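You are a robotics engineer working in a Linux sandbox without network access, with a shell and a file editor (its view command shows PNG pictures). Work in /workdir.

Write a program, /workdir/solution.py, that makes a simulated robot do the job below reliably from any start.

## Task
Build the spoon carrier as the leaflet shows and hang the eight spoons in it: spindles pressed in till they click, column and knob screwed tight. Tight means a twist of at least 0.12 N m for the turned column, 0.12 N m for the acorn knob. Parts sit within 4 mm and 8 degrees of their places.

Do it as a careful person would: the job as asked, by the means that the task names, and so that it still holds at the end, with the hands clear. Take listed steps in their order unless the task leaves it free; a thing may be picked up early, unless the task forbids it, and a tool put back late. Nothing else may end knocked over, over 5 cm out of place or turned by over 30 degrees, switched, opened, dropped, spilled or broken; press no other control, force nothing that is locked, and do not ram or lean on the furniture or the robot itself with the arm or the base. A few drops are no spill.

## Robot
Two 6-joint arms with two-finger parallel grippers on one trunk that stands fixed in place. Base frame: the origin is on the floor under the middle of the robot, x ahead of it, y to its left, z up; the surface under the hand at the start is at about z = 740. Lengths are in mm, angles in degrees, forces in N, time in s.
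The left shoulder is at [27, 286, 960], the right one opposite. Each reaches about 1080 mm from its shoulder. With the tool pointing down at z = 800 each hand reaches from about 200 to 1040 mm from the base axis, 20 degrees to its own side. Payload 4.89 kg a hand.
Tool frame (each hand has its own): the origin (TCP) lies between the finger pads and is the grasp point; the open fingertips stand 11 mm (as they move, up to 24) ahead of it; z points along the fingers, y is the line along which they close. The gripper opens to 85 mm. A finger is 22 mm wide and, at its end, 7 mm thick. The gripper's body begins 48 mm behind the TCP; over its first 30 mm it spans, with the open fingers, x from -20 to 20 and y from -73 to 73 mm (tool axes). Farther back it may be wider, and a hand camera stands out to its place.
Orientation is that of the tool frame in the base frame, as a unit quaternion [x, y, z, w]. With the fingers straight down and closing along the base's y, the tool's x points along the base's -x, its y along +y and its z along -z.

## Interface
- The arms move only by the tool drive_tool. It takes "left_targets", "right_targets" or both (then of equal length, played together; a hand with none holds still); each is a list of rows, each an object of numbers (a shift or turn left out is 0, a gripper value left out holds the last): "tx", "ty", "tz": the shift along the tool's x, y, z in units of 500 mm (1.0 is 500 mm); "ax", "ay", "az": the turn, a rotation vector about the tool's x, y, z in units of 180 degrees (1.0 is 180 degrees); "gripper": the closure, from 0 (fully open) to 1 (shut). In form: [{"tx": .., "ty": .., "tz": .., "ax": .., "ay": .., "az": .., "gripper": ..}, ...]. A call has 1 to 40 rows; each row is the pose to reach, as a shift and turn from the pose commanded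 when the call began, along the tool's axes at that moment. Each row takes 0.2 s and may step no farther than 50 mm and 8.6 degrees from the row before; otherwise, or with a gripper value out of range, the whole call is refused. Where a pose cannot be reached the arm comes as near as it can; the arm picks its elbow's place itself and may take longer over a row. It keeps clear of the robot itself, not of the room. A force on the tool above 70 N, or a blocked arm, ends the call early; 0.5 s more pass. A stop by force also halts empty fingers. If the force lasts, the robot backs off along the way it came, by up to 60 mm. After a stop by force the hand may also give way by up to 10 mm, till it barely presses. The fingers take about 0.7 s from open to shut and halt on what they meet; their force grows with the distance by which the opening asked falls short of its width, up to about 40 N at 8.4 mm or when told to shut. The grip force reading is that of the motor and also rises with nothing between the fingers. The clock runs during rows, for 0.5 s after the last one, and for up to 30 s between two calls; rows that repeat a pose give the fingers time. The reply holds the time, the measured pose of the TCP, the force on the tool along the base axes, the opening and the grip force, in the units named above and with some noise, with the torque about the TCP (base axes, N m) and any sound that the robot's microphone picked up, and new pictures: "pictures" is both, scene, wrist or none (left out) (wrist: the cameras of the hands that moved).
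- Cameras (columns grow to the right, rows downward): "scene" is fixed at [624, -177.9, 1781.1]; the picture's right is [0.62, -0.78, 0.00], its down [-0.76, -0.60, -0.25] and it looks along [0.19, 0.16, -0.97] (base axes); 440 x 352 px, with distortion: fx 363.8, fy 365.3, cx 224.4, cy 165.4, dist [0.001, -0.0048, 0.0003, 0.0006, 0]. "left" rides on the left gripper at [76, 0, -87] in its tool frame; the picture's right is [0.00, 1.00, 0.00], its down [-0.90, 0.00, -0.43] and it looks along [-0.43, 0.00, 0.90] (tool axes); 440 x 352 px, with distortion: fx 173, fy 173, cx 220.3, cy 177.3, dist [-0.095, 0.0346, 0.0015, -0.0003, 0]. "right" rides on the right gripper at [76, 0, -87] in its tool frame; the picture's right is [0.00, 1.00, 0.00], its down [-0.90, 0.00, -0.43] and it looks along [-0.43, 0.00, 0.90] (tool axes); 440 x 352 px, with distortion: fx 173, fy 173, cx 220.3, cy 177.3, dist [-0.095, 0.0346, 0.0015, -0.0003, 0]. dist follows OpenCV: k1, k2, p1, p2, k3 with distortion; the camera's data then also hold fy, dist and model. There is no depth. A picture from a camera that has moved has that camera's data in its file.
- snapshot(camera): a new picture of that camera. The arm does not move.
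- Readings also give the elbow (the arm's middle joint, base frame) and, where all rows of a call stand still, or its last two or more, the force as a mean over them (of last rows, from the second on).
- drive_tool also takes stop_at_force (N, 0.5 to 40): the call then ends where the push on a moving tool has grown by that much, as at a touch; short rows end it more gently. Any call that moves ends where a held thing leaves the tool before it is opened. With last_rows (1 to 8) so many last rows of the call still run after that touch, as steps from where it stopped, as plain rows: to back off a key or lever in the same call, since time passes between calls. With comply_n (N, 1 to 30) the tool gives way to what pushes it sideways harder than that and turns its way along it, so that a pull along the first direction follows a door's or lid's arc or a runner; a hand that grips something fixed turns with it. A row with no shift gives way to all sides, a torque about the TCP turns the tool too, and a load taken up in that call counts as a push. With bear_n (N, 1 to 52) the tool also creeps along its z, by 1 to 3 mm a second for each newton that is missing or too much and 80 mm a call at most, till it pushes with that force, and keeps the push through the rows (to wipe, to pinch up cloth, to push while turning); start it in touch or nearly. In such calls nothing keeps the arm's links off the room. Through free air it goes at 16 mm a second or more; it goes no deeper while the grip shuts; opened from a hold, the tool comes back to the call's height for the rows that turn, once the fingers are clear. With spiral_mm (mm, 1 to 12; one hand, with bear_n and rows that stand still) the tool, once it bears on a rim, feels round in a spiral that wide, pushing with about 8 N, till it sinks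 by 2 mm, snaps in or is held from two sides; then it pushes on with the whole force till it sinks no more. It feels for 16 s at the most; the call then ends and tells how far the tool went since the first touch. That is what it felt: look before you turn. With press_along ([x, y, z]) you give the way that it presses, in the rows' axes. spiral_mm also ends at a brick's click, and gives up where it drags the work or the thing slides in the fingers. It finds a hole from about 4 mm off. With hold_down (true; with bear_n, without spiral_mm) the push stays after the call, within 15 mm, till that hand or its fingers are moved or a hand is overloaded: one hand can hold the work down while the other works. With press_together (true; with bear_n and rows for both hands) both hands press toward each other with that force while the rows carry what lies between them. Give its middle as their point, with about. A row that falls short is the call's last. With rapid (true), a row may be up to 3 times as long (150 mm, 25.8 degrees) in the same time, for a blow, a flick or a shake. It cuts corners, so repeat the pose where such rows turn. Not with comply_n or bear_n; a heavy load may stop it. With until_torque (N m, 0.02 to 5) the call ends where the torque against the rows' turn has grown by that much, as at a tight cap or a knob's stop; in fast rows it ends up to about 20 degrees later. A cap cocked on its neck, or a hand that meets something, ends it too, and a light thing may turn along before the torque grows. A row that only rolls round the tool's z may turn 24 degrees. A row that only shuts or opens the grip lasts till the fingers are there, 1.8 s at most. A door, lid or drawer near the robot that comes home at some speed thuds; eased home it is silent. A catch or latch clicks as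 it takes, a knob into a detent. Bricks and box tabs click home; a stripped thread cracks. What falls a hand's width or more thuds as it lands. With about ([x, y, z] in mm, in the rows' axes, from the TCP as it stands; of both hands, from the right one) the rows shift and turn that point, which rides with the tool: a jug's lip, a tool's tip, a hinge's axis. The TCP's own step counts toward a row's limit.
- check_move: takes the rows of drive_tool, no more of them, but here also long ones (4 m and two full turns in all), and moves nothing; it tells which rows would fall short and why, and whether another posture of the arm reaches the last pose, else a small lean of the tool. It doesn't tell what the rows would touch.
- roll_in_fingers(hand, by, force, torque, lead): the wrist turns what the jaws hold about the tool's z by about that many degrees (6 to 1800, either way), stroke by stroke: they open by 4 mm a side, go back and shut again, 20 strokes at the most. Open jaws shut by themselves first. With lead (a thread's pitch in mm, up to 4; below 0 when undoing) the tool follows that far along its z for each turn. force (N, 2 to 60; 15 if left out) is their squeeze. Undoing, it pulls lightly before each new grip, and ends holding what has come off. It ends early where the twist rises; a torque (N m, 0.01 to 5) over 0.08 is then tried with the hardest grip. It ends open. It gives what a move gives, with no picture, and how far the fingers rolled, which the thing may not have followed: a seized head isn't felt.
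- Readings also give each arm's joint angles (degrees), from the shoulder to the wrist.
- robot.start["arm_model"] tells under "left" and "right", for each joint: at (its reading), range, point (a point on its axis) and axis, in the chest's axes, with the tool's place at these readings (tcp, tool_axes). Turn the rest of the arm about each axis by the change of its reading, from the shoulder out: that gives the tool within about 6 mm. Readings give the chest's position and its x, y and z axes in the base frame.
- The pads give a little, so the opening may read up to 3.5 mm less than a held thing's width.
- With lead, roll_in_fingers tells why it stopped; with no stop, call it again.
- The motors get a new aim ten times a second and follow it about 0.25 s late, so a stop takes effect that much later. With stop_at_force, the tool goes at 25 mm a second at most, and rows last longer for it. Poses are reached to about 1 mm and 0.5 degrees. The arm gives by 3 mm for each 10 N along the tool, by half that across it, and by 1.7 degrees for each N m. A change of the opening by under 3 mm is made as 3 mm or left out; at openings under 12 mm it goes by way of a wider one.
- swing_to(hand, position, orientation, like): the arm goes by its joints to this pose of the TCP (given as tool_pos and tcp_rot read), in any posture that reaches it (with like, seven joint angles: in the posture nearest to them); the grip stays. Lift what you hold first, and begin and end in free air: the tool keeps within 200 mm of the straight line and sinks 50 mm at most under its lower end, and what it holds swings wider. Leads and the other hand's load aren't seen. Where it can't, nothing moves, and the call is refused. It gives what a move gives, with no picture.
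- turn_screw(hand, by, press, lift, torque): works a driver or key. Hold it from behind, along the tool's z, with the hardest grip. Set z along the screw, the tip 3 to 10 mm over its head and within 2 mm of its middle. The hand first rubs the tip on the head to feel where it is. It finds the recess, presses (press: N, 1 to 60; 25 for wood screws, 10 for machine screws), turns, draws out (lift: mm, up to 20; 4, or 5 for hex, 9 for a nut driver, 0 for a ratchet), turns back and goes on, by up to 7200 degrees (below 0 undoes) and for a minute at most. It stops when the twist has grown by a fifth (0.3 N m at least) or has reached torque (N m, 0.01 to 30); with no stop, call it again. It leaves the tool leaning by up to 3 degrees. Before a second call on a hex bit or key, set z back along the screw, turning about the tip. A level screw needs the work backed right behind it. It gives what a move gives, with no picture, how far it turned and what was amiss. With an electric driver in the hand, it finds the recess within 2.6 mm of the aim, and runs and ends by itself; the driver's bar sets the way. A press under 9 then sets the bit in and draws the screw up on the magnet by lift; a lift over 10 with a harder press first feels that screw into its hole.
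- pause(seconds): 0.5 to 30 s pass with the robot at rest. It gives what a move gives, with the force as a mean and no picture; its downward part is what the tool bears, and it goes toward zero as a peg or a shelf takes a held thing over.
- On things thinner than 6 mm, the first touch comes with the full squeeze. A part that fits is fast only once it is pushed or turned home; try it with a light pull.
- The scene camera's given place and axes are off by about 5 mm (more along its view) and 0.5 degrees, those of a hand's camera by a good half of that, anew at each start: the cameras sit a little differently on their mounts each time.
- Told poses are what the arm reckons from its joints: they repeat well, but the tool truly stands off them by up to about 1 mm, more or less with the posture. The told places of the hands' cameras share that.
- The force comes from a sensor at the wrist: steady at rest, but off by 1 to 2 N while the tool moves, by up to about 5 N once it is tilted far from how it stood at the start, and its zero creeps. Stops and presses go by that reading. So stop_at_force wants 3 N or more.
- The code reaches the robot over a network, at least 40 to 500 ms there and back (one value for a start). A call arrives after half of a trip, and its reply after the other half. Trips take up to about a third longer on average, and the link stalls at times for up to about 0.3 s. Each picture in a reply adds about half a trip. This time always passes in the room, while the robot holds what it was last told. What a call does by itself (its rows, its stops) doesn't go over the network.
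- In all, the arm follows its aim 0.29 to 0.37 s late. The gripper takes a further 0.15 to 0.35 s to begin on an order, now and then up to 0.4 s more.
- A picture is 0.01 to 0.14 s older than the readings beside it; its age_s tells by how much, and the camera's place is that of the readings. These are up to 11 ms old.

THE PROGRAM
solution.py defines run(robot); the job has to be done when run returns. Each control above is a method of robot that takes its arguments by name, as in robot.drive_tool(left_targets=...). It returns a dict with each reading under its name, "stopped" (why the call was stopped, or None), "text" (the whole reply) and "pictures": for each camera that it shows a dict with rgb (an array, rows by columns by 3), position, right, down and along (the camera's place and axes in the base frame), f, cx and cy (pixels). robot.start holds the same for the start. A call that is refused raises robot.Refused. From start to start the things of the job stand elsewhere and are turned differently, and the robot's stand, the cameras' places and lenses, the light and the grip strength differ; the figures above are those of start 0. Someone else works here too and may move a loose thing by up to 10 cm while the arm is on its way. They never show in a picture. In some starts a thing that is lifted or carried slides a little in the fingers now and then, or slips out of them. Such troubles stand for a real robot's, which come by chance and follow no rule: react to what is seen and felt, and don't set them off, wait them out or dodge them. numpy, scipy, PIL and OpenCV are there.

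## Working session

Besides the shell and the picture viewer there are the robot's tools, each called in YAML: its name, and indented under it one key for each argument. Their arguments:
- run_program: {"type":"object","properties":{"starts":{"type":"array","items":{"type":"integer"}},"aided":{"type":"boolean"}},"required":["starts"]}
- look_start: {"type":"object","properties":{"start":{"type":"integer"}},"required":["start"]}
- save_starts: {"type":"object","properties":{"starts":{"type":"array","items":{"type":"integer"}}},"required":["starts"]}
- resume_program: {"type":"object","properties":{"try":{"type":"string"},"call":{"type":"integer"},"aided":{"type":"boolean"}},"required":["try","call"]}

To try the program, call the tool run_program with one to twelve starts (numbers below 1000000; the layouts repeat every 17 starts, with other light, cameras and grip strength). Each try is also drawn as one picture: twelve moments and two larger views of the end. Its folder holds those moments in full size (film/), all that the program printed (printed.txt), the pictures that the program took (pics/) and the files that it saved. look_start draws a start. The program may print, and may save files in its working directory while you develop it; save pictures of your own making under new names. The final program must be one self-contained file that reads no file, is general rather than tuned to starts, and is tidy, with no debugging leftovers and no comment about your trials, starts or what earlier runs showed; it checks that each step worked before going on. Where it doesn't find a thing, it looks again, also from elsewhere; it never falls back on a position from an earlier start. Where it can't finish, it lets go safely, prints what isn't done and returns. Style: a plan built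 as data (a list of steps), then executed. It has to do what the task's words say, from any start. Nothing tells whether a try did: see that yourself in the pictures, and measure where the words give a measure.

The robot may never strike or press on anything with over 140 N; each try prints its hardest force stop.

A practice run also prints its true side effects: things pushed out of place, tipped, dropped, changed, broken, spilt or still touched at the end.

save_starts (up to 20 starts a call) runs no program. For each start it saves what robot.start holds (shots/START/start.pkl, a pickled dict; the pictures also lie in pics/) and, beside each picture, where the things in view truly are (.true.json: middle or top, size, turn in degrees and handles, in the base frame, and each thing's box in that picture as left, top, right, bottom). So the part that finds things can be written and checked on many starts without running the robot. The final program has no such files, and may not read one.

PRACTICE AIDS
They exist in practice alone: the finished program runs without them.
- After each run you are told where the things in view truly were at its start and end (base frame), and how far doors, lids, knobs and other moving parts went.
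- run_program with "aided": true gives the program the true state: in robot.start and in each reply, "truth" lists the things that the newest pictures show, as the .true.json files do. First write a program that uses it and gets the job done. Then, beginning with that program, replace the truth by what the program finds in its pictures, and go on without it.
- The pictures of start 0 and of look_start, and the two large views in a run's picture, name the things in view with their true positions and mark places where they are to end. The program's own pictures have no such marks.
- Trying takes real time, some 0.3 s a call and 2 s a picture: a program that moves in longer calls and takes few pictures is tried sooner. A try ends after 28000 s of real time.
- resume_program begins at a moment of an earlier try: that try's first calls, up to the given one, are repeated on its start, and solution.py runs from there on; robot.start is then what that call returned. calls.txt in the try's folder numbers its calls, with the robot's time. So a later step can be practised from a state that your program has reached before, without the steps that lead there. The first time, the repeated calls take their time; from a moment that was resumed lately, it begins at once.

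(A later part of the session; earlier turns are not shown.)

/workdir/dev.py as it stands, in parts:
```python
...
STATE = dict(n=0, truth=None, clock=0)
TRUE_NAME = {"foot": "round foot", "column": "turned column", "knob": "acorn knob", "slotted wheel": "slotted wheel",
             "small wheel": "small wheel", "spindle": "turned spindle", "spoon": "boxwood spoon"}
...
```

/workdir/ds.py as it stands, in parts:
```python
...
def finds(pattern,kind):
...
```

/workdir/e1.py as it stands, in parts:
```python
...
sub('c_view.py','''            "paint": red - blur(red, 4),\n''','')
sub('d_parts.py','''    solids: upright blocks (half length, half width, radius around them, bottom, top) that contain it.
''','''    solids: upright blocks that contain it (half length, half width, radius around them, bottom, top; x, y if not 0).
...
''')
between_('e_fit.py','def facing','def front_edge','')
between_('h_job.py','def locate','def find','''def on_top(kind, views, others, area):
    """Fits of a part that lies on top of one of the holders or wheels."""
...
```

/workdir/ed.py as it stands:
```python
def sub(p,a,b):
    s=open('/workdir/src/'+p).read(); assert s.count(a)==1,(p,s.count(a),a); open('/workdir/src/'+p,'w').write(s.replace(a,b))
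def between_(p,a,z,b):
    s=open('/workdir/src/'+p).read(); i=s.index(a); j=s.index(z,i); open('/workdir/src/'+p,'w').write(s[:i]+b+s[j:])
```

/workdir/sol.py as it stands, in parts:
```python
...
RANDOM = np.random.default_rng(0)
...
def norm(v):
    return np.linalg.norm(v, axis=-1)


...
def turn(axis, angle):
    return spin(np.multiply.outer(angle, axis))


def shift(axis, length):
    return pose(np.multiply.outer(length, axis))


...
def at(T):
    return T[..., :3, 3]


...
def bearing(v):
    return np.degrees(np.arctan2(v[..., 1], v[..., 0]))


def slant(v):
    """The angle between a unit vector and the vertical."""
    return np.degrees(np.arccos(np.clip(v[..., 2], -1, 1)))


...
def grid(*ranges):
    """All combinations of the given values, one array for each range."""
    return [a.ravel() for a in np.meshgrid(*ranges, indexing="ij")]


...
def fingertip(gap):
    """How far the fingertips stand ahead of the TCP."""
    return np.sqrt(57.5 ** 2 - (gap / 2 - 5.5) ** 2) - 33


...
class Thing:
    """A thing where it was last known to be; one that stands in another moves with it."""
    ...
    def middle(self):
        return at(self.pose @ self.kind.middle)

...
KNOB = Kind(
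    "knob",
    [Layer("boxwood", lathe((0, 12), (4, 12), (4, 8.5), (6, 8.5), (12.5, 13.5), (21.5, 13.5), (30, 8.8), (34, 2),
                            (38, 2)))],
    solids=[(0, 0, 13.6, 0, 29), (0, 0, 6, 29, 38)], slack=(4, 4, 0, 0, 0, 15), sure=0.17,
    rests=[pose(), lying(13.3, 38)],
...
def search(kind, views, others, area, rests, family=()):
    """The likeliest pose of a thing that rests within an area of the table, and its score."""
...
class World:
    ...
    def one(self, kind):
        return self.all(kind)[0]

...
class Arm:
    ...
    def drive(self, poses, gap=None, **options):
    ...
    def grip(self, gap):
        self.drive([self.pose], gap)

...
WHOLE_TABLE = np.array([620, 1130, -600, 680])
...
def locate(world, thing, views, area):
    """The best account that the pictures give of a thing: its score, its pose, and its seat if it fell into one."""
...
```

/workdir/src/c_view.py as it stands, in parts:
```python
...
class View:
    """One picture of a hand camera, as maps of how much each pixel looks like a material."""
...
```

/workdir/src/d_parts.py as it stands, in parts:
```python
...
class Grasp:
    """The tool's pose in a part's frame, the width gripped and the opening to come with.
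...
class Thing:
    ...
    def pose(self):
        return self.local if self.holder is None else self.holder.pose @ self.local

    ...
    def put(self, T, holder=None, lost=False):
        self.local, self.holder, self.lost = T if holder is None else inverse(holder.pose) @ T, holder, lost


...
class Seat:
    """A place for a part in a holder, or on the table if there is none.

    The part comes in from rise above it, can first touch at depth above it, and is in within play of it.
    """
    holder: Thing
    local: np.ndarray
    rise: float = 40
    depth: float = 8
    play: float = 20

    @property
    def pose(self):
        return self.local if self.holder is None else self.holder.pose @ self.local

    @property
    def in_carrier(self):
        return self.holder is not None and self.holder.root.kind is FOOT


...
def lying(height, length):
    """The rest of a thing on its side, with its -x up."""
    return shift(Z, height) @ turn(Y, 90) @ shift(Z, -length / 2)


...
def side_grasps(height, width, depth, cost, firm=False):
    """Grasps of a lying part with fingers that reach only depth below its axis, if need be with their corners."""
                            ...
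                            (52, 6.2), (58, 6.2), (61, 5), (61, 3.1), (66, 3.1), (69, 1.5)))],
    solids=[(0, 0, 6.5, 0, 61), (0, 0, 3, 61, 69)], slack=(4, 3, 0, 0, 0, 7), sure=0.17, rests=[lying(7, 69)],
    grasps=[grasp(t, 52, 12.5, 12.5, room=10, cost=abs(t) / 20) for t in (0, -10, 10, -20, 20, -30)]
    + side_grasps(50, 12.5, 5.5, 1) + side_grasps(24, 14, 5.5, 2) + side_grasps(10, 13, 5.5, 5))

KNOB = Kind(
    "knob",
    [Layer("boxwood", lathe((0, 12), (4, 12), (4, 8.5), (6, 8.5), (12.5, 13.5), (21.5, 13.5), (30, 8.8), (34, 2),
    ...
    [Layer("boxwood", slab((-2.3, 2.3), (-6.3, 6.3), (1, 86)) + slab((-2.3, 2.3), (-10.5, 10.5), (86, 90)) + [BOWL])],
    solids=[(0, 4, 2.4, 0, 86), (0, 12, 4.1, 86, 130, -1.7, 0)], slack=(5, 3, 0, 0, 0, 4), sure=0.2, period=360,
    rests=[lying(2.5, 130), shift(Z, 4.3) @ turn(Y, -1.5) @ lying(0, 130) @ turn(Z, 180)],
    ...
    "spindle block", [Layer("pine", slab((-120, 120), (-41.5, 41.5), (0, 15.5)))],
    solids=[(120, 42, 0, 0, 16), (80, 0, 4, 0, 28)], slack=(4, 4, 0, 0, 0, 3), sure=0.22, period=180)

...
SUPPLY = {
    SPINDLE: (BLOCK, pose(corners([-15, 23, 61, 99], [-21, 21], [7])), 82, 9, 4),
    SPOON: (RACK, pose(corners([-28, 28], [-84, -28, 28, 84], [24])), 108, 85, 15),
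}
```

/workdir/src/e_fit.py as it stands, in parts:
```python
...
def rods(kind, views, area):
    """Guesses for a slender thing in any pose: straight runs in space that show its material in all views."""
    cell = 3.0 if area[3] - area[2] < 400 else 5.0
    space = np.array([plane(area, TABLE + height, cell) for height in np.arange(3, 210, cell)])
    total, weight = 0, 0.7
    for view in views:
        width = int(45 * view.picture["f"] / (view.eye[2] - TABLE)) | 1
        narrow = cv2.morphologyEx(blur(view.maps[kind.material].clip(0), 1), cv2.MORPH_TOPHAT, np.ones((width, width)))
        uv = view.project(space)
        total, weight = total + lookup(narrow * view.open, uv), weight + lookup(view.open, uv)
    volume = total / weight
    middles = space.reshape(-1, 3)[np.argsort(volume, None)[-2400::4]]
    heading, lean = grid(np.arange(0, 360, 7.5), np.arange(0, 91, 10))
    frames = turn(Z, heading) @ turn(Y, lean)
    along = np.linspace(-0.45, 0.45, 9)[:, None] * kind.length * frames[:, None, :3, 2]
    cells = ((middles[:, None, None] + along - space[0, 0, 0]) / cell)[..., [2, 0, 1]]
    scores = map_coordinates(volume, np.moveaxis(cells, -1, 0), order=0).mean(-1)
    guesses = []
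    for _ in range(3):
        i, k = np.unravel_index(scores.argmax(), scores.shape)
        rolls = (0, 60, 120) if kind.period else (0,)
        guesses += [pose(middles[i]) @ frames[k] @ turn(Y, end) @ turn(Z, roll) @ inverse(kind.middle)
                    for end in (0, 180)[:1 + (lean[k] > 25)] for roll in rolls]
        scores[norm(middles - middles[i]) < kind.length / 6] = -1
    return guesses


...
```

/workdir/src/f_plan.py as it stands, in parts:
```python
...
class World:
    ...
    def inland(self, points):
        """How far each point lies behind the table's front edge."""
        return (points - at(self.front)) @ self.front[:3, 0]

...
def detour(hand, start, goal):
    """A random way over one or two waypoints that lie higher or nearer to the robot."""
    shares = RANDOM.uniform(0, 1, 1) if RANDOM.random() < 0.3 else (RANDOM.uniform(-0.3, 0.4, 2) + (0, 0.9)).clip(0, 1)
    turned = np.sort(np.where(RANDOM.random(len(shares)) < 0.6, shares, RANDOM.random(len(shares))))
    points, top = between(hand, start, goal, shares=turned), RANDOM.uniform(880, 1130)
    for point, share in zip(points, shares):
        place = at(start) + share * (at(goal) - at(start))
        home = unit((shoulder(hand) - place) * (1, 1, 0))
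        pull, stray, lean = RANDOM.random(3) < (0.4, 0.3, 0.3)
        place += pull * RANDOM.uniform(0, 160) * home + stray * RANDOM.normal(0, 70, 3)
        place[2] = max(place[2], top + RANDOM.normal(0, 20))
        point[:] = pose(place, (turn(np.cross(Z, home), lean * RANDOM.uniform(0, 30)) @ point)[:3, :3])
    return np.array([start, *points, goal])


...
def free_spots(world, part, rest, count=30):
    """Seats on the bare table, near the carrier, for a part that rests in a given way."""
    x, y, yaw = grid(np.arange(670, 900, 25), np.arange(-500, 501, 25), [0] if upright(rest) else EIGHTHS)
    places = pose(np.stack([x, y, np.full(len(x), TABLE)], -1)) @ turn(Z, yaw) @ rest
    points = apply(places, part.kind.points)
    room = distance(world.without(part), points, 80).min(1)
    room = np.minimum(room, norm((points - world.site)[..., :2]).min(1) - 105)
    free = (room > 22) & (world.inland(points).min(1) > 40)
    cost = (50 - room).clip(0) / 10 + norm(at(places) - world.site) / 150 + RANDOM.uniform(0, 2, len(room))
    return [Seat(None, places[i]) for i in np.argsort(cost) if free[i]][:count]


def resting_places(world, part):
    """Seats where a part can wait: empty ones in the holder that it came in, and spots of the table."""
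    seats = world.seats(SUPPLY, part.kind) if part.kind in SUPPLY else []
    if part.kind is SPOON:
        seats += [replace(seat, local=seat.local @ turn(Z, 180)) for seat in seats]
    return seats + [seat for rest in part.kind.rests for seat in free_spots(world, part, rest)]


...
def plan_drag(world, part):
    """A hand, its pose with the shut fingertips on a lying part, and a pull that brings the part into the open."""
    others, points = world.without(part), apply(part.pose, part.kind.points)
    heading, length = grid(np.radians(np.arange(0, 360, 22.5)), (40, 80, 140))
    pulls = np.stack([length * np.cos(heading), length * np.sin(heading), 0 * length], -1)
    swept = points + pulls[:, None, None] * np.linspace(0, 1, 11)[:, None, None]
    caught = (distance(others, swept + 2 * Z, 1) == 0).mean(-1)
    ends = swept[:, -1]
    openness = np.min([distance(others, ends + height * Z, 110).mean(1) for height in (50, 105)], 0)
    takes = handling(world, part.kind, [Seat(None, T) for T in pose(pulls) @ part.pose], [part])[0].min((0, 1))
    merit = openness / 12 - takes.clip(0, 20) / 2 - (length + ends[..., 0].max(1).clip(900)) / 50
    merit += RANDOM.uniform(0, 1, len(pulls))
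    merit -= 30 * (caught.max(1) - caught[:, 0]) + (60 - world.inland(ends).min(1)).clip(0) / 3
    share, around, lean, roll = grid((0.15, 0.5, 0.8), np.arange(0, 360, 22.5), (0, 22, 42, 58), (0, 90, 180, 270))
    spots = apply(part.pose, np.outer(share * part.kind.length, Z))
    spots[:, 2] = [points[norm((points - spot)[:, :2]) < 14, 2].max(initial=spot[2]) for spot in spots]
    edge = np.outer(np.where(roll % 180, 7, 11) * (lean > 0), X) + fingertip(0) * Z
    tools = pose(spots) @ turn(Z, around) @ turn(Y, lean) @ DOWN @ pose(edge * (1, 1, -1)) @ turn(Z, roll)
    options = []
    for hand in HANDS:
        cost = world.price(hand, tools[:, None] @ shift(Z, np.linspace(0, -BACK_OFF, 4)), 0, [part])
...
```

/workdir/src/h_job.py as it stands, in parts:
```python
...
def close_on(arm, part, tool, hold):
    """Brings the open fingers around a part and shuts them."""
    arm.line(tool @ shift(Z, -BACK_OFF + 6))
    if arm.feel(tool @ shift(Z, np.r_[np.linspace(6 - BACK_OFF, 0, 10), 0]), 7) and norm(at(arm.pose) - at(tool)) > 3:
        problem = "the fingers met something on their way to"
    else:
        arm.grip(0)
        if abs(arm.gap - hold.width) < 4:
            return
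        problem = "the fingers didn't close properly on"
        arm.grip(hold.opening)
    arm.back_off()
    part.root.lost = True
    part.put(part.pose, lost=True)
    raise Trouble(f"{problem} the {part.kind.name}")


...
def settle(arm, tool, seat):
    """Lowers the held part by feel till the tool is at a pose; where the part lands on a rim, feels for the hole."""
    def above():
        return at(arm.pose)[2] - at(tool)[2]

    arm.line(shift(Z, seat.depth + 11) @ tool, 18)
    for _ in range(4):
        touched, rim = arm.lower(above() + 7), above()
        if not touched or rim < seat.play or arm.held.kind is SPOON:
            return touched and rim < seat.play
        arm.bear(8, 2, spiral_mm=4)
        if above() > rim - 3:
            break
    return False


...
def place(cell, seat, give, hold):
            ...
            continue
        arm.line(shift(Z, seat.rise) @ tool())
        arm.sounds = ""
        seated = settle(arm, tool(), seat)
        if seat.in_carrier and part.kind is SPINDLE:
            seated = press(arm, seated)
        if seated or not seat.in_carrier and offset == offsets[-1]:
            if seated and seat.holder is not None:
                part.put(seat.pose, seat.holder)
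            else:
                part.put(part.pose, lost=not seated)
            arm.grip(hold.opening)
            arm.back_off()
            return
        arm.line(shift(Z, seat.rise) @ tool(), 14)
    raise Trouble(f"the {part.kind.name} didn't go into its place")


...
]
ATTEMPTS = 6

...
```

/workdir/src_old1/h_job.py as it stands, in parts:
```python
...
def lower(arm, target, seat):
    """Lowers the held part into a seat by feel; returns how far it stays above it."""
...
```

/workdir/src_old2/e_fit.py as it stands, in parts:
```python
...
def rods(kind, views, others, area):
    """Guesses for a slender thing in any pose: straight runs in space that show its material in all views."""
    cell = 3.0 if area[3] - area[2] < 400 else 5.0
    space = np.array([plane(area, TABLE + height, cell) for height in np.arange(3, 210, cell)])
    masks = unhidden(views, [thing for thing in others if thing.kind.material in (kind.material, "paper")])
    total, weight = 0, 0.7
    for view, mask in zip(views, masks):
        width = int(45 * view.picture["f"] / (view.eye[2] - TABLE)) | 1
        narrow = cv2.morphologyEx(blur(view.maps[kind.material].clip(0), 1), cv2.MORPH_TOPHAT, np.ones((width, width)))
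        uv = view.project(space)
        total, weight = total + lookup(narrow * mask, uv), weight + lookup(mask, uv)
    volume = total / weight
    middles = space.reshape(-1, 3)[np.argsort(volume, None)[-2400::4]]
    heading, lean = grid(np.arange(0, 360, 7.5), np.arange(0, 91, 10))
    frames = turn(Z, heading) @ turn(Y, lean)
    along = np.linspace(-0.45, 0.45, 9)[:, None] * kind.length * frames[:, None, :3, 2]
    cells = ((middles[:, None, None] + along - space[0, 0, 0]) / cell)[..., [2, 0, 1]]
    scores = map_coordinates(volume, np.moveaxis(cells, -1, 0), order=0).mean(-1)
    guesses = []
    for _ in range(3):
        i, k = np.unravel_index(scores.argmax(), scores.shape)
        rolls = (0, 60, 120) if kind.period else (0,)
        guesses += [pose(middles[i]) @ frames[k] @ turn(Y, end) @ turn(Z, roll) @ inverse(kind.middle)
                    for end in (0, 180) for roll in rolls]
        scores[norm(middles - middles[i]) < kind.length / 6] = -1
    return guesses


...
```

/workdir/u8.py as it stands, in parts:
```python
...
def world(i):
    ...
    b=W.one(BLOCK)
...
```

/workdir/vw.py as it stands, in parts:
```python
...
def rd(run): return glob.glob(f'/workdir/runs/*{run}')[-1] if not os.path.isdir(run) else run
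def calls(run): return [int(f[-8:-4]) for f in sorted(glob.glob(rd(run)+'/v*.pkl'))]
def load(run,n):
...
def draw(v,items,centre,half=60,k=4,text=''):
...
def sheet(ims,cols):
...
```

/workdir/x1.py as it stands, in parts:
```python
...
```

View /workdir/tmp/m.png

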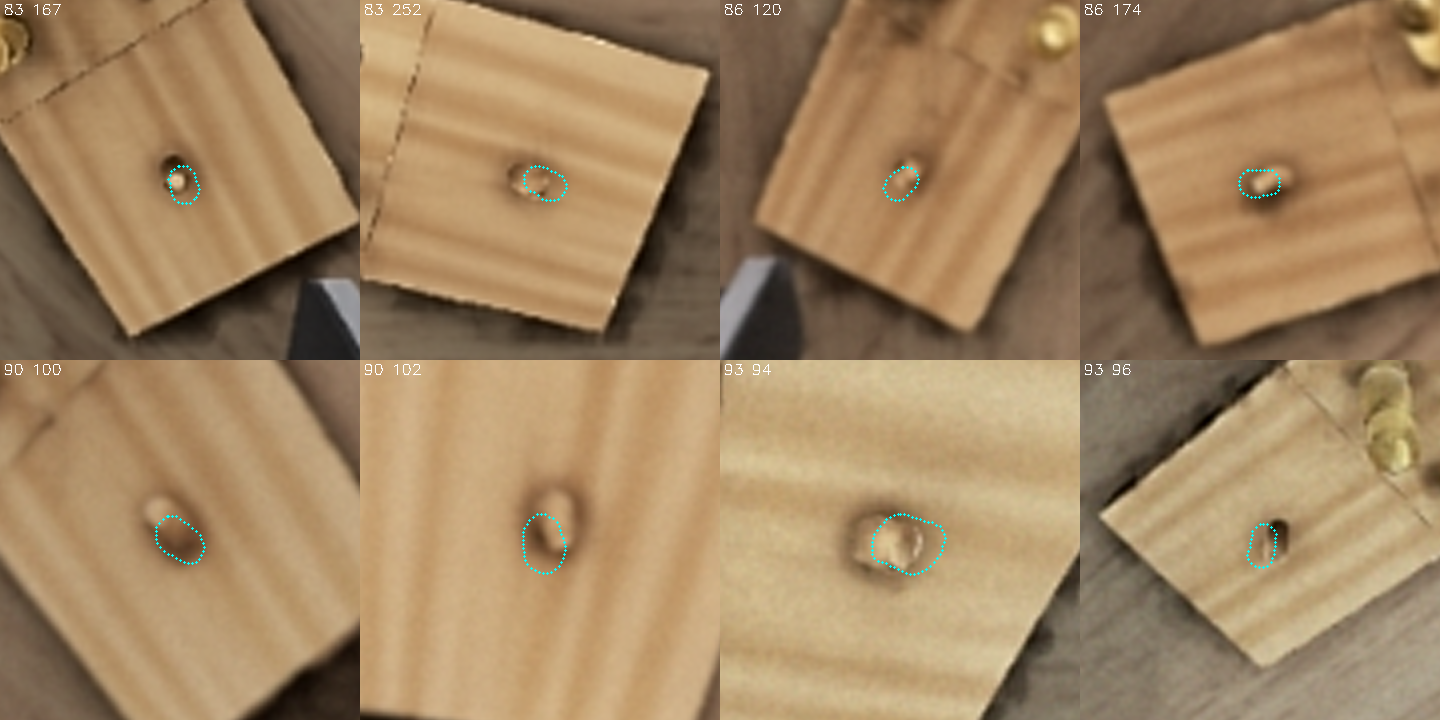

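```bash
cd /workdir && cat > e2.py <<'EOF'
from ed import *
sub('d_parts.py','(80, 0, 4, 0, 28)]','(0, 0, 5, 0, 28, -80, 0)]')
sub('d_parts.py','''slack=(4, 3, 0, 0, 0, 7), sure=0.17, rests=[lying(7, 69)],''','''slack=(4, 3, 0, 0, 0, 7), sure=0.21, rests=[lying(7, 69)],''')
sub('d_parts.py','''slack=(5, 3, 0, 0, 0, 4), sure=0.2, period=360,''','''slack=(5, 3, 0, 0, 0, 4), sure=0.24, period=360,''')
sub('d_parts.py','''    + side_grasps(50, 12.5, 5.5, 1) + side_grasps(24, 14, 5.5, 2) + side_grasps(10, 13, 5.5, 5))
''','''    + side_grasps(50, 12.5, 5.5, 1) + side_grasps(24, 14, 5.5, 2) + side_grasps(10, 13, 5.5, 5)
    + [Grasp(shift(Z, 34.5) @ turn(X, 90) @ pose((aside, 0, 4.5 - fingertip(68))), 68, 80, 10 + abs(aside) / 3, False)
       for aside in (0, -7, 7)])
''')
sub('d_parts.py','''    The part comes in from rise above it, can first touch at depth above it, and is in within play of it.
    """''','''    The part comes in from rise above it, can first touch at depth above it, and is in within play of it.
    Once let go, it slides on down by sink.
    """''')
sub('d_parts.py','''    play: float = 20
''','''    play: float = 20
    sink: float = 0
''')
sub('e_fit.py','''for end in (0, 180)[:1 + (lean[k] > 25)] for roll in rolls]''','''for end in (0, 180) for roll in rolls]''')
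sub('f_plan.py','''        seats += [replace(seat, local=seat.local @ turn(Z, 180)) for seat in seats]
''','''        sink = 40 * (part.pose[2, 0] > 0.5)  # One that lies on its face is held by the handle and goes in half way.
        seats = [Seat(seat.holder, shift(Z, sink) @ seat.local @ turn(Z, angle), seat.rise - sink, seat.depth - sink,
                      seat.play, sink) for seat in seats for angle in (0, 180)]
''')
sub('f_plan.py','RANDOM.uniform(880, 1130)','RANDOM.uniform(800, 1130)')
sub('f_plan.py','''    free = (room > 22) & (world.inland(points).min(1) > 40)
    cost = (50 - room).clip(0) / 10 + norm(at(places) - world.site) / 150 + RANDOM.uniform(0, 2, len(room))
''','''    inland = world.inland(points).min(1)
    free = (room > 22) & (inland > 40)
    cost = (50 - room).clip(0) / 10 + (160 - inland).clip(0) / 50 + norm(at(places) - world.site) / 150
    cost += RANDOM.uniform(0, 2, len(cost))
''')
sub('f_plan.py','''    heading, length = grid(np.radians(np.arange(0, 360, 22.5)), (40, 80, 140))
    pulls = np.stack([length * np.cos(heading), length * np.sin(heading), 0 * length], -1)
''','''    aside, length = grid(np.arange(0, 360, 22.5), (40, 80, 140))
    pulls = length[:, None] * turn(Z, bearing(part.pose[:3, 2]) + aside)[:, :3, 0]
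''')
sub('f_plan.py','''    merit += RANDOM.uniform(0, 1, len(pulls))
''','''    rolls_away = np.abs(np.sin(np.radians(aside))) * (not part.kind.period)
    merit += RANDOM.uniform(0, 1, len(pulls)) - 8 * rolls_away
''')
sub('h_job.py','''    else:
        arm.grip(0)
        if abs(arm.gap - hold.width) < 4:''','''    else:
        if part.kind in SUPPLY and abs(part.pose[2, 2]) < 0.1 and arm.lower(3):
            arm.drive([arm.pose @ shift(Z, fingertip(hold.opening) - fingertip(hold.width) - 0.3)] * 2)
        arm.grip(0)
        if abs(arm.gap - hold.width) < 4:''')
sub('h_job.py','''    """Brings the open fingers around a part and shuts them."""''','''    """Brings the open fingers around a part and shuts them; for a thin one that lies, they first feel the ground."""''')
sub('h_job.py','''            return touched and rim < seat.play''','''            return (touched or seat.sink > 0) and rim < seat.play''')
sub('h_job.py','''                part.put(seat.pose, seat.holder)
            else:''','''                part.put(shift(Z, -seat.sink) @ seat.pose, seat.holder)
            else:''')
sub('h_job.py','ATTEMPTS = 6','ATTEMPTS = 10')
EOF
PYTHONPATH=. python e2.py && sh build.sh && python sigcheck.py | grep -v " top$"; export OMP_NUM_THREADS=1 OPENBLAS_NUM_THREADS=1; (timeout 550 python y1.py spindle 0 60 > tmp/y1_spindle.txt 2>&1 &) ; timeout 560 python y1.py spoon 0 40 flip > tmp/y1_spoon.txt 2>&1; cat tmp/y1_spindle.txt tmp/y1_spoon.txt
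```

```text
0 n6 [764.  42. 747.] z-1 d:foot3 OK :l3 drag80 >table:l15 >block:l11 :l3 cpu20
1 n3 [892. 235. 763.] z-1 d:block0 OK :l0 :l0 >block:l29 :l0 cpu18
2 n6 [790. 202. 747.] z-1 d:block53 OK >block:l11 :l3 cpu11
3 n6 [979.  70. 747.] z-1 d:block35 OK >block:l11 :l0 cpu10
4 n5 [813. 293. 747.] z-1 d:block42 OK >block:l11 :l0 cpu9
5 n5 [942. 254. 747.] z-1 d:block1 OK >table:l55 >block:l10 :l3 cpu15
6 n3 [855.   5. 747.] z-1 d:foot84 block20 OK >table:l14 >block:l8 :l0 cpu15
7 n7 [738. 113. 747.] z-1 d:foot42 OK >block:l10 :l3 cpu7
8 n5 [998. 233. 747.] z-1 d:block23 OK :l3 >table:l54 >block:l10 :l3 cpu18
9 n3 [950. 364. 763.] z-1 d:block0 OK >block:l29 :l0 cpu8
10 n6 [693. -88. 747.] z-1 d:foot14 OK >block:l8 :l3 cpu16
11 n1 [779.  69. 747.] z-1 d:foot38 block90 OK >table:l12 >block:l8 :l0 cpu13
12 n4 [922. 314. 763.] z-1 d:block0 OK >table:l29 >block:l11 :l0 cpu14
13 n7 [856. 188. 747.] z-1 d:block31 OK >table:l14 >block:l10 :l3 cpu12
14 n1 [842. 219. 747.] z-1 d:block9 OK >table:l54 >table:l12 >block:l8 :l0 cpu17
15 n7 [927. 236. 747.] z-1 d:block20 OK >block:l13 :l3 cpu7
16 n4 [783.  21. 747.] z-1 d:foot17 OK >table:l34 >block:l29 :l0 cpu13
17 n5 [787. 374. 747.] z-1 d:block84 OK >block:l11 :l0 cpu8
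18 n7 [801.  61. 747.] z-1 d:foot43 block94 OK >table:l16 >block:l11 :l3 cpu13
19 n4 [886. 313. 763.] z-1 d:block0 OK >table:l54 >block:l10 :l0 cpu17
20 n7 [872. 176. 763.] z-1 d:block0 OK >block:l29 :l3 cpu8
21 n2 [828. 243. 747.] z-1 d:block45 OK >block:l10 :l0 cpu9
22 n6 [898. 329. 763.] z-1 d:block0 OK >block:l9 :l3 cpu10
23 n0 [667. 132. 747.] z-1 d:foot58 OK >table:l16 >block:l8 :l0 cpu14
24 n3 [861.  69. 747.] z-1 d:block77 OK >block:l11 :l0 cpu10
25 n4 [913. 243. 763.] z-1 d:block0 OK >table:l16 >block:l10 :l0 cpu15
26 n6 [898. 177. 747.] z-1 d:block3 OK >table:l46 >block:l10 :l0 cpu15
27 n0 [791. 335. 747.] z-1 d:block55 OK >block:l11 :l0 cpu9
28 n5 [978. 118. 747.] z-1 d:block16 OK >block:l10 :l0 cpu10
29 n7 [920. 332. 763.] z-1 d:block0 OK >block:l11 :l3 cpu7
30 n0 [685. 202. 747.] z-1 d:foot68 OK >table:l31 >block:l11 :l0 cpu13
31 n4 [939. 299. 763.] z-1 d:block1 OK >table:l45 >block:l10 :l0 cpu15
32 n7 [840. 281. 763.] z-1 d:block0 OK >block:l13 :l3 cpu7
33 n7 [785. 161. 747.] z-1 d:block89 OK >block:l11 :l3 cpu7
34 n0 [814.  97. 747.] z-1 d:foot76 block72 OK >table:l14 >block:l10 :l0 cpu13
35 n0 [783.  76. 747.] z-1 d:foot61 OK >table:l54 >block:l6 :l0 cpu14
36 n3 [710. 278. 747.] z-1 d: OK >block:l10 :l0 cpu11
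37 n1 [858.  49. 747.] z-1 d:foot91 block18 OK >table:l15 >block:l8 :l0 cpu16
38 n1 [931. 332. 763.] z-1 d:block0 OK >table:l54 >block:l10 :l0 cpu15
0 n6 [ 701. -211.  743.] z-1 d: rack37 OK >table:r36 :r9 cpu8
1 n3 [ 822. -421.  852.] z-1 d: rack0 OK :r9 cpu2
2 n6 [ 853. -187.  852.] z-1 d: rack0 OK :r8 cpu2
3 n6 [ 996. -140.  745.] z1 d: rack50 OK :r3 drag40 > rack:r83 :r0 cpu12
4 n5 [ 911. -247.  745.] z1 d: rack27 OK :l2 :r3 drag140 >table:r85 > rack:r33 :r0 cpu17
5 n5 [837. -64. 743.] z-1 d:foot76  rack24 OK :l7 cpu8
6 n3 [ 912. -134.  745.] z1 d: rack85 OK >table:r69 > rack:r33 :r0 cpu10
7 n7 [ 793. -462.  743.] z-1 d: rack11 OK > rack:r9 :r3 cpu6
8 n5 [888. -94. 743.] z-1 d: rack36 OK :l9 cpu6
9 n3 [984. -34. 743.] z-1 d: OK :l8 cpu2
10 n6 [ 674. -177.  743.] z-1 d:foot60 OK :r9 cpu2
11 n1 [ 898. -200.  852.] z-1 d: rack0 OK :r9 cpu2
12 n4 [ 918. -103.  745.] z1 d: rack6 OK :r2 :r3 :r3 drag80 >table:r23 > rack:l33 :r0 cpu25
13 n7 [ 805. -309.  745.] z1 d: rack21 OK > rack:r33 :r0 cpu6
14 n1 [723.   2. 745.] z1 d:foot26  rack22 OK :l4 :r0 :r8 :r9 :r3 :l3 drag80 >table:l41 > rack:l33 :l2 cpu41
15 n7 [813.  12. 743.] z-1 d:foot52  rack38 OK drag80 >table:l9 :r6 cpu8
16 n4 [ 769. -115.  745.] z1 d:foot38  rack49 OK > rack:r83 :r0 cpu9
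17 n5 [ 719. -166.  743.] z-1 d:foot68  rack44 OK :l7 cpu4
18 n7 [ 929. -248.  745.] z1 d: rack23 OK >table:r39 > rack:l33 :r49 cpu9
19 n4 [828. -84. 854.] z1 d: rack1 OK :r0 > rack:r37 :r0 cpu9
20 n7 [ 945. -264.  852.] z-1 d: rack0 OK > rack:r9 :r0 cpu5
21 n2 [ 700. -189.  745.] z1 d:foot57 OK > rack:r33 :r0 cpu7
22 n6 [ 703. -118.  743.] z-1 d:foot54  rack20 OK >table:r22 :l8 cpu9
23 n0 [ 798. -122.  743.] z-1 d:foot80 OK :r9 cpu2
24 n3 [846. -65. 745.] z1 d:foot43  rack57 OK >table:r41 > rack:l77 :r48 cpu12
25 n4 [867.  50. 745.] z1 d:foot56 block69 OK >table:l39 > rack:r33 :r3 cpu12
26 n6 [841. -71. 852.] z-1 d: rack0 OK >table:l11 :l8 cpu8
27 n0 [ 738. -336.  745.] z1 d: rack21 OK >table:r23 >table:l39 > rack:r83 :r0 cpu18
28 n5 [867. -54. 743.] z-1 d:foot85  rack32 OK :l8 cpu5
29 n7 [ 794. -325.  852.] z-1 d: rack0 OK :r9 cpu1
30 n0 [ 803. -150.  852.] z-1 d: rack0 OK >table:r68 :l9 cpu7
31 n4 [747. -27. 743.] z-1 d:foot6  rack1 FAIL no hand gets at the spoon :r3 :r3 :l3 cpu14
32 n7 [743.  55. 745.] z1 d:foot10  rack91 FAIL the spoon didn't get to its place drag140 drag40 drag40 drag40 drag40 drag40 drag40 drag40 drag40 drag40 drag40 drag40 drag40 drag40 drag40 drag40 cpu60
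33 n7 [ 733. -267.  743.] z-1 d: rack34 OK > rack:r9 :r0 cpu6
34 n0 [ 898. -355.  743.] z-1 d: rack6 OK :r0 :r3 :r0 :r3 :r8 :r8 :r3 drag140 > rack:r9 :r0 cpu34
35 n0 [ 722. -188.  745.] z1 d:foot61  rack20 OK :r0 :r3 :r0 :r3 :r8 :r9 :r3 drag40 > rack:r33 :r0 cpu34
36 n3 [759. -27. 743.] z-1 d:foot5  rack60 OK :r3 >table:r26 :r9 cpu13
37 n1 [ 887. -118.  745.] z1 d: rack18 OK :r0 :r3 >table:r39 > rack:r77 > rack:r1 :r9 cpu25
38 n1 [1001.  -99.  745.] z1 d: rack2 FAIL no hand gets at the spoon :l2 :r3 :r0 :r3 :r3 :r3 cpu28
39 n7 [ 910. -192.  743.] z-1 d: rack15 OK >table:r84 :r8 cpu6
```

```bash
cd /workdir && export OMP_NUM_THREADS=1 OPENBLAS_NUM_THREADS=1; cat > a3.py <<'EOF'
"""knob finds and stray confirms with the present maps"""
from ds import *
for d,ns,ok,l,loc in finds(sys.argv[1],'knob'):
    v,w,arm=load(d,ns[0]);th=w.one(KNOB);vs=[load(d,n)[0] for n in ns[:3]]
    tr=[t for v in vs for t in v.truth if t['name']=='acorn knob']
    s,T,seat=locate(w,th,vs,np.repeat(th.middle[:2],2)+(-140,140,-140,140))
    e=at(T@KNOB.middle)-tr[-1]['centre'] if tr else None
    print(d[-2:],ns[0],len(vs),f'{s:.2f}',loc[0][-6:],e,f"tilt {slant(T[:3,2]):.0f}/{tr and tr[-1]['tilt']}",flush=True)
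EOF
(timeout 560 python a3.py '032*' > tmp/a3.txt 2>&1 &); timeout 560 python x1.py $(ls runs | grep "^032_start\|^031_start" ) 2>&1; cat tmp/a3.txt
```

```text
Traceback (most recent call last):
  File "/workdir/x1.py", line 9, in <module>
    own = [v for v, hh in zip(raw, hands) if hh == h]; trim = calibrate(own); col = np.median([v.table_colour for v in own], 0)
                                                              ~~~~~~~~~^^^^^
  File "/workdir/sol.py", line 343, in calibrate
    raise Trouble("too little of the table was seen to calibrate a camera")
sol.Trouble: too little of the table was seen to calibrate a camera
```

```bash
cd /workdir && export OMP_NUM_THREADS=1 OPENBLAS_NUM_THREADS=1; ls runs | tr '\n' ' ' | cut -c1-3000; echo; timeout 560 python x1.py $(ls runs | grep "^032_start\|^028_start" ) 2>&1; cat tmp/a3.txt
```

```text
002_start15 003_start0 004_start0 005_start0 006_start4 007_start4 008_start4 009_start4 010_start4 011_start4 012_start4 013_start4 014_start4 015_start4 016_start4 017_start4 018_start4 019_start4 020_start4 021_start4 022_start17 022_start18 022_start19 023_start20 023_start21 023_start22 023_start23 023_start24 023_start25 023_start26 023_start27 023_start28 023_start29 023_start30 023_start31 024_start32 024_start33 025_start35 025_start36 025_start38 025_start39 025_start43 025_start48 026_start48 027_start51 027_start52 027_start53 027_start54 027_start56 027_start57 027_start59 027_start60 027_start61 027_start64 027_start66 027_start67 028_start68 028_start69 028_start70 028_start71 028_start72 028_start73 028_start74 028_start75 028_start77 028_start78 028_start80 028_start82 029_start68 029_start69 029_start70 029_start71 029_start72 029_start73 029_start74 029_start75 029_start77 029_start78 029_start80 029_start82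 030_start68 031_start68 032_start83 032_start84 032_start85 032_start86 032_start87 032_start88 032_start89 032_start90 032_start91 032_start92 032_start93 032_start94 

028_start68 slott 1 small 0 foot 0 colum 2 knob 1 spind 1 spoon 1
knob 0.32993289884531274 True
spindle block 0.5576052358985837 True
spoon 0.05134915300626052 True
spindle 0.446113979053708 True
slotted wheel 0.6023860077063242 True
028_start69 slott 1 small 0 foot 0 colum 2 knob 0 spind 1 spoon 1
028_start70 slott 2 small 2 foot 1 colum 1 knob 2 spind 1 spoon 2
028_start71 slott 0 small 1 foot 1 colum 2 knob 1 spind 1 spoon 2
028_start72 slott 1 small 1 foot 1 colum 2 knob 1 spind 1 spoon 1
028_start73 slott 1 small 1 foot 0 colum 1 knob 0 spind 2 spoon 1
028_start74 slott 2 small 2 foot 2 colum 1 knob 2 spind 2 spoon 1
028_start75 slott 1 small 1 foot 2 colum 1 knob 2 spind 1 spoon 2
028_start77 slott 0 small 1 foot 2 colum 1 knob 1 spind 1 spoon 2
028_start78 slott 1 small 1 foot 1 colum 2 knob 2 spind 1 spoon 2
028_start80 slott 1 small 2 foot 1 colum 2 knob 1 spind 2 spoon 1
028_start82 slott 0 small 1 foot 1 colum 1 knob 1 spind 1 spoon 2
032_start83 slott 1 small 0 foot 1 colum 1 knob 2 spind 1 spoon 1
032_start84 slott 1 small 1 foot 0 colum 0 knob 1 spind 2 spoon 2
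032_start85 slott 1 small 0 foot 0 colum 2 knob 1 spind 1 spoon 2
032_start86 slott 1 small 1 foot 2 colum 1 knob 1 spind 1 spoon 2
032_start87 slott 1 small 1 foot 0 colum 1 knob 1 spind 1 spoon 2
032_start88 slott 1 small 1 foot 1 colum 1 knob 1 spind 1 spoon 1
032_start89 slott 1 small 2 foot 1 colum 1 knob 1 spind 2 spoon 1
032_start90 slott 0 small 1 foot 2 colum 2 knob 1 spind 1 spoon 2
032_start91 slott 1 small 1 foot 1 colum 1 knob 3 spind 1 spoon 1
032_start92 slott 0 small 1 foot 1 colum 1 knob 1 spind 1 spoon 1
032_start93 slott 0 small 1 foot 0 colum 1 knob 1 spind 1 spoon 2
032_start94 slott 1 small 0 foot 0 colum 1 knob 2 spind 1 spoon 1
83 41 2 0.52  0.36  [-0.5  0.4  0.3] tilt 90/90
83 53 3 0.31  0.28  [ 3.4  1.1 -7.7] tilt 90/55
83 65 2 0.33  0.23  [-0.3 -6.7  7. ] tilt 30/55
83 69 2 0.37  0.27  [-0.2 -0.5  1.3] tilt 77/55
83 86 2 0.47  0.38  [-0.4 -0.1 -0.7] tilt 90/90
83 652 2 0.50  0.35  [ 0.1 -0.1  0. ] tilt 0/0
84 40 2 0.36  0.28  [-1.9 -0.3  0.3] tilt 90/90
84 58 2 0.45  0.26  [-0.2 -0.5 -0.7] tilt 90/90
84 71 3 0.01  0.02  [-116.4 -604.1  806.1] tilt 45/0
84 139 3 0.18  0.02  [-102.3 -629.7  730.5] tilt 85/0
84 207 3 0.21  0.00  [ -98.1 -627.5  734.3] tilt 90/0
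84 275 3 0.20  0.02  [ -97.8 -628.   734.3] tilt 90/0
84 343 3 0.22  0.01  [ -98.6 -627.5  734.3] tilt 90/0
85 58 2 0.43  0.38  [0.1 0.9 0.3] tilt 90/90
85 790 2 0.54  0.41  [0.5 0.7 0. ] tilt 0/0
86 40 2 0.40  0.32  [-0.5  0.1  0.3] tilt 90/90
86 760 2 0.48  0.39  [0.1 0.8 0. ] tilt 0/0
87 39 2 0.56  0.44  [1.1 0.3 0.3] tilt 90/90
87 586 2 0.61  0.45  [-0.4 -0.7  0. ] tilt 0/0
88 93 2 0.40  0.28  [-0.2 -1.   0.3] tilt 90/90
88 100 3 0.44  0.25  [ 0.2  0.  -0.7] tilt 90/90
88 112 2 0.45  0.20  [ 0.   0.2 -0.7] tilt 90/90
88 983 2 0.47  0.24  [-1.  -0.4  0. ] tilt 0/0
89 22 2 0.56  0.42  [-0.1 -1.1  0.3] tilt 90/90
89 39 2 0.49  0.38  [-0.6 -0.2 -0.7] tilt 90/90
89 555 2 0.55  0.45  [ 0.1 -0.7  0. ] tilt 0/0
90 82 2 0.56  0.41  [0.2 0.8 0.3] tilt 90/90
90 1248 2 0.53  0.37  [0.3 0.4 0. ] tilt 0/0
91 56 2 0.52  0.32  [ 1.3 -1.4  0.3] tilt 90/90
91 816 2 0.58  0.35  [ 0.4 -0.6  0. ] tilt 0/0
92 57 2 0.47  0.36  [ 0.8 -0.9  0.3] tilt 90/90
92 713 2 0.52  0.49  [-0.5 -0.8  0. ] tilt 0/0
93 58 2 0.54  0.39  [0.9 1.6 0.3] tilt 90/90
93 76 2 0.57  0.46  [ 0.5  0.8 -0.7] tilt 90/90
93 870 2 0.57  0.43  [1.3 0.8 0. ] tilt 0/0
94 81 2 0.43  0.35  [ 0.9 -1.7  0.3] tilt 90/90
94 99 2 0.47  0.30  [ 0.4 -0.8 -0.7] tilt 90/90
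94 788 2 0.40  0.34  [0.4 0.3 0. ] tilt 0/0
```

```bash
cd /workdir && export OMP_NUM_THREADS=1 OPENBLAS_NUM_THREADS=1; cat > a4.py <<'EOF'
from vw import *
for run in sys.argv[1:]:
    ns=calls(run);v,w,arm=load(run,ns[8]);raw=[pickle.load(open(f'{rd(run)}/v{n:04d}.pkl','rb')) for n in ns]
    cams={d['hand']:(d['trim'],d['colour']) for d in raw}
    vs=[]
    for n,d in zip(ns[:8],raw):
        v=load(run,n)[0];vs.append(View(v.picture,v.tool,85,*cams[d['hand']]))
    oth=[t for t in w.things if t.holder is None and t.kind is not KNOB]
    T,s=search(KNOB,vs,oth,WHOLE_TABLE,KNOB.rests)
    T2,s2=search(KNOB,vs,oth+[Thing(KNOB,T)],WHOLE_TABLE,KNOB.rests)
    print(run,f'{s:.2f} next {s2:.2f}',at(T2),flush=True)
EOF
timeout 560 python a4.py $(ls runs | grep "^032_start\|^028_start" ) & cat > a5.py <<'EOF'
from ds import *
ims=[]
for d,ns,ok,l,loc in finds('032_start84','knob'):
    if ns[0] not in (139,207): continue
    v,w,arm=load(d,ns[0]);th=w.one(KNOB);vs=[load(d,n)[0] for n in ns[:3]]
    s,T,seat=locate(w,th,vs,np.repeat(th.middle[:2],2)+(-140,140,-140,140));print(s,at(T))
    for v in vs: ims.append(draw(v,[(KNOB.layers,T)],at(T),half=50,k=3))
    for v in vs[:1]:
        v.picture=dict(v.picture,rgb=np.repeat((v.maps['boxwood'].clip(0,1)*255).astype(np.uint8)[...,None],3,2));ims.append(draw(v,[],at(T),half=50,k=3))
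sheet(ims,4)
EOF
python a5.py; wait
```

```text
0.17160280025564134 [ 601.3 -322.3  753.3]
0.21355198706899373 [ 599.1 -299.6  753.3]Traceback (most recent call last):
  File "/workdir/a4.py", line 3, in <module>
    ns=calls(run);v,w,arm=load(run,ns[8]);raw=[pickle.load(open(f'{rd(run)}/v{n:04d}.pkl','rb')) for n in ns]
                                   ~~^^^
IndexError: list index out of range
```

View /workdir/tmp/m.png

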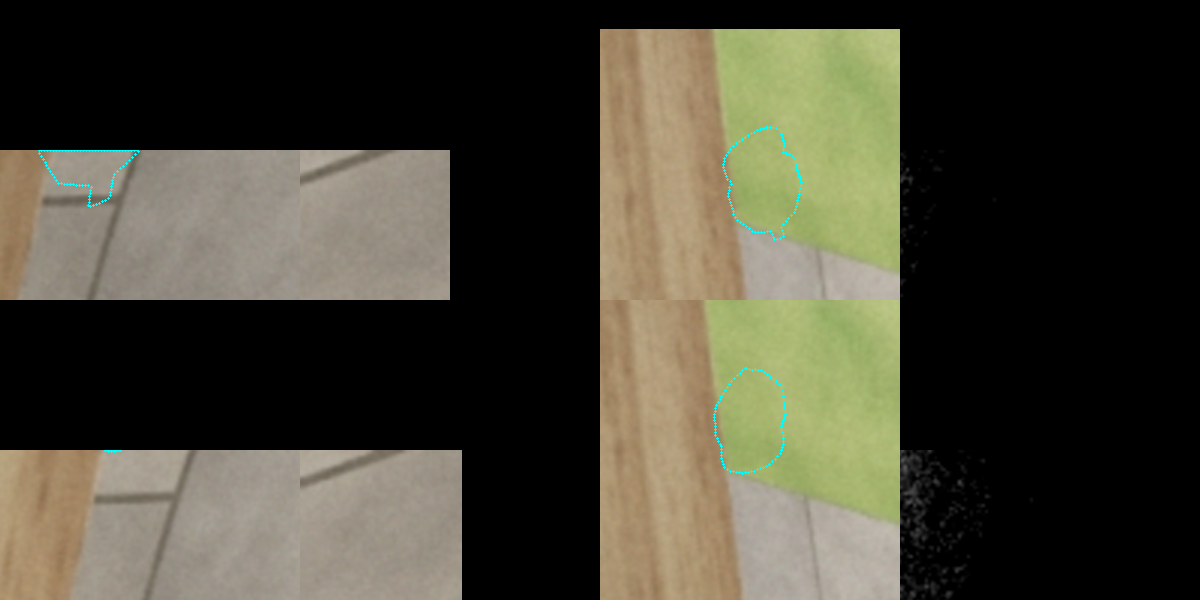

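```bash
cd /workdir && export OMP_NUM_THREADS=1 OPENBLAS_NUM_THREADS=1; ls runs/028_start68 | head -30 | tr '\n' ' '; R=$(ls runs | grep "^032_start\|^029_start"); (timeout 560 python a4.py $(ls runs | grep "^032_start") > tmp/a.txt &) ; timeout 560 python a4.py $(ls runs | grep "^029_start"); sleep 3; cat tmp/a.txt
```

```text
calls.txt film film.png log.txt pics printed.txt s00.pkl solution.py v0003.pkl v0005.pkl v0007.pkl v0010.pkl v0013.pkl v0015.pkl v0017.pkl v0020.pkl 029_start68 0.41 next 0.24 [943.6 175.2 740. ]
029_start69 0.40 next 0.09 [611.2 228.4 753.3]
029_start70 0.53 next 0.21 [1115.7 -620.8  753.3]
029_start71 0.52 next 0.21 [947.5 665.5 753.3]
029_start72 0.50 next 0.29 [1112.8 -618.4  753.3]
029_start73 0.56 next 0.61 [722.8 220.7 740. ]
029_start74 0.39 next 0.17 [1027.8  642.7  753.3]
029_start75 0.43 next 0.06 [989.9 207.  740. ]
029_start77 0.44 next 0.23 [1112.2 -616.2  753.3]
029_start78 0.50 next 0.40 [ 713.2 -125.4  740. ]
029_start80 0.39 next 0.25 [1109.8 -616.2  753.3]
029_start82 0.53 next 0.53 [745.7 110.5 753.3]
032_start83 0.45 next 0.20 [1079.  -600.5  753.3]
032_start84 0.40 next 0.11 [617.4 142.4 753.3]
032_start85 0.40 next 0.12 [991.  287.9 740. ]
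032_start86 0.39 next 0.14 [760.2 439.5 740. ]
032_start87 0.57 next 0.20 [1080.1 -598.3  753.3]
032_start88 0.38 next 0.18 [924.  662.9 753.3]
032_start89 0.54 next 0.20 [1078.8 -601.   753.3]
032_start90 0.58 next 0.60 [722.3 208.6 753.3]
032_start91 0.45 next 0.12 [1113.1  614.9  753.3]
032_start92 0.42 next 0.18 [757.5 365.9 740. ]
032_start93 0.50 next 0.38 [732.9 -69.1 740. ]
032_start94 0.39 next 0.21 [1108.1 -616.   753.3]
```

```bash
cd /workdir && export OMP_NUM_THREADS=1 OPENBLAS_NUM_THREADS=1; cat > a6.py <<'EOF'
from vw import *
ims=[]
for run in ('029_start73','032_start90','029_start82','032_start93'):
    ns=calls(run);v,w,arm=load(run,ns[8]);raw=[pickle.load(open(f'{rd(run)}/v{n:04d}.pkl','rb')) for n in ns]
    cams={d['hand']:(d['trim'],d['colour']) for d in raw}
    vs=[]
    for n,d in zip(ns[:8],raw):
        v=load(run,n)[0];vs.append(View(v.picture,v.tool,85,*cams[d['hand']]))
    oth=[t for t in w.things if t.holder is None and t.kind is not KNOB]
    T,s=search(KNOB,vs,oth,WHOLE_TABLE,KNOB.rests)
    T2,s2=search(KNOB,vs,oth+[Thing(KNOB,T)],WHOLE_TABLE,KNOB.rests)
    print(run,at(T),s,at(T2),s2)
    for v in vs[:6]: ims.append(draw(v,[(KNOB.layers,T),(KNOB.layers,T2)],at(T2),half=40,k=3))
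sheet(ims,6)
EOF
python a6.py
```

```text
029_start73 [721.3 209.2 753.3] 0.5649766497702843 [722.8 220.5 740. ] 0.5763809647649962
032_start90 [721.3 208.8 753.3] 0.5802626272906428 [722.6 208.7 753.3] 0.5963963727697013
029_start82 [746.9 109.4 753.3] 0.5239009410142899 [745.7 110.4 753.3] 0.5299645970831902
032_start93 [723.  -62.  753.3] 0.4981184646597859 [732.6 -68.9 740. ] 0.3862306946262941
```

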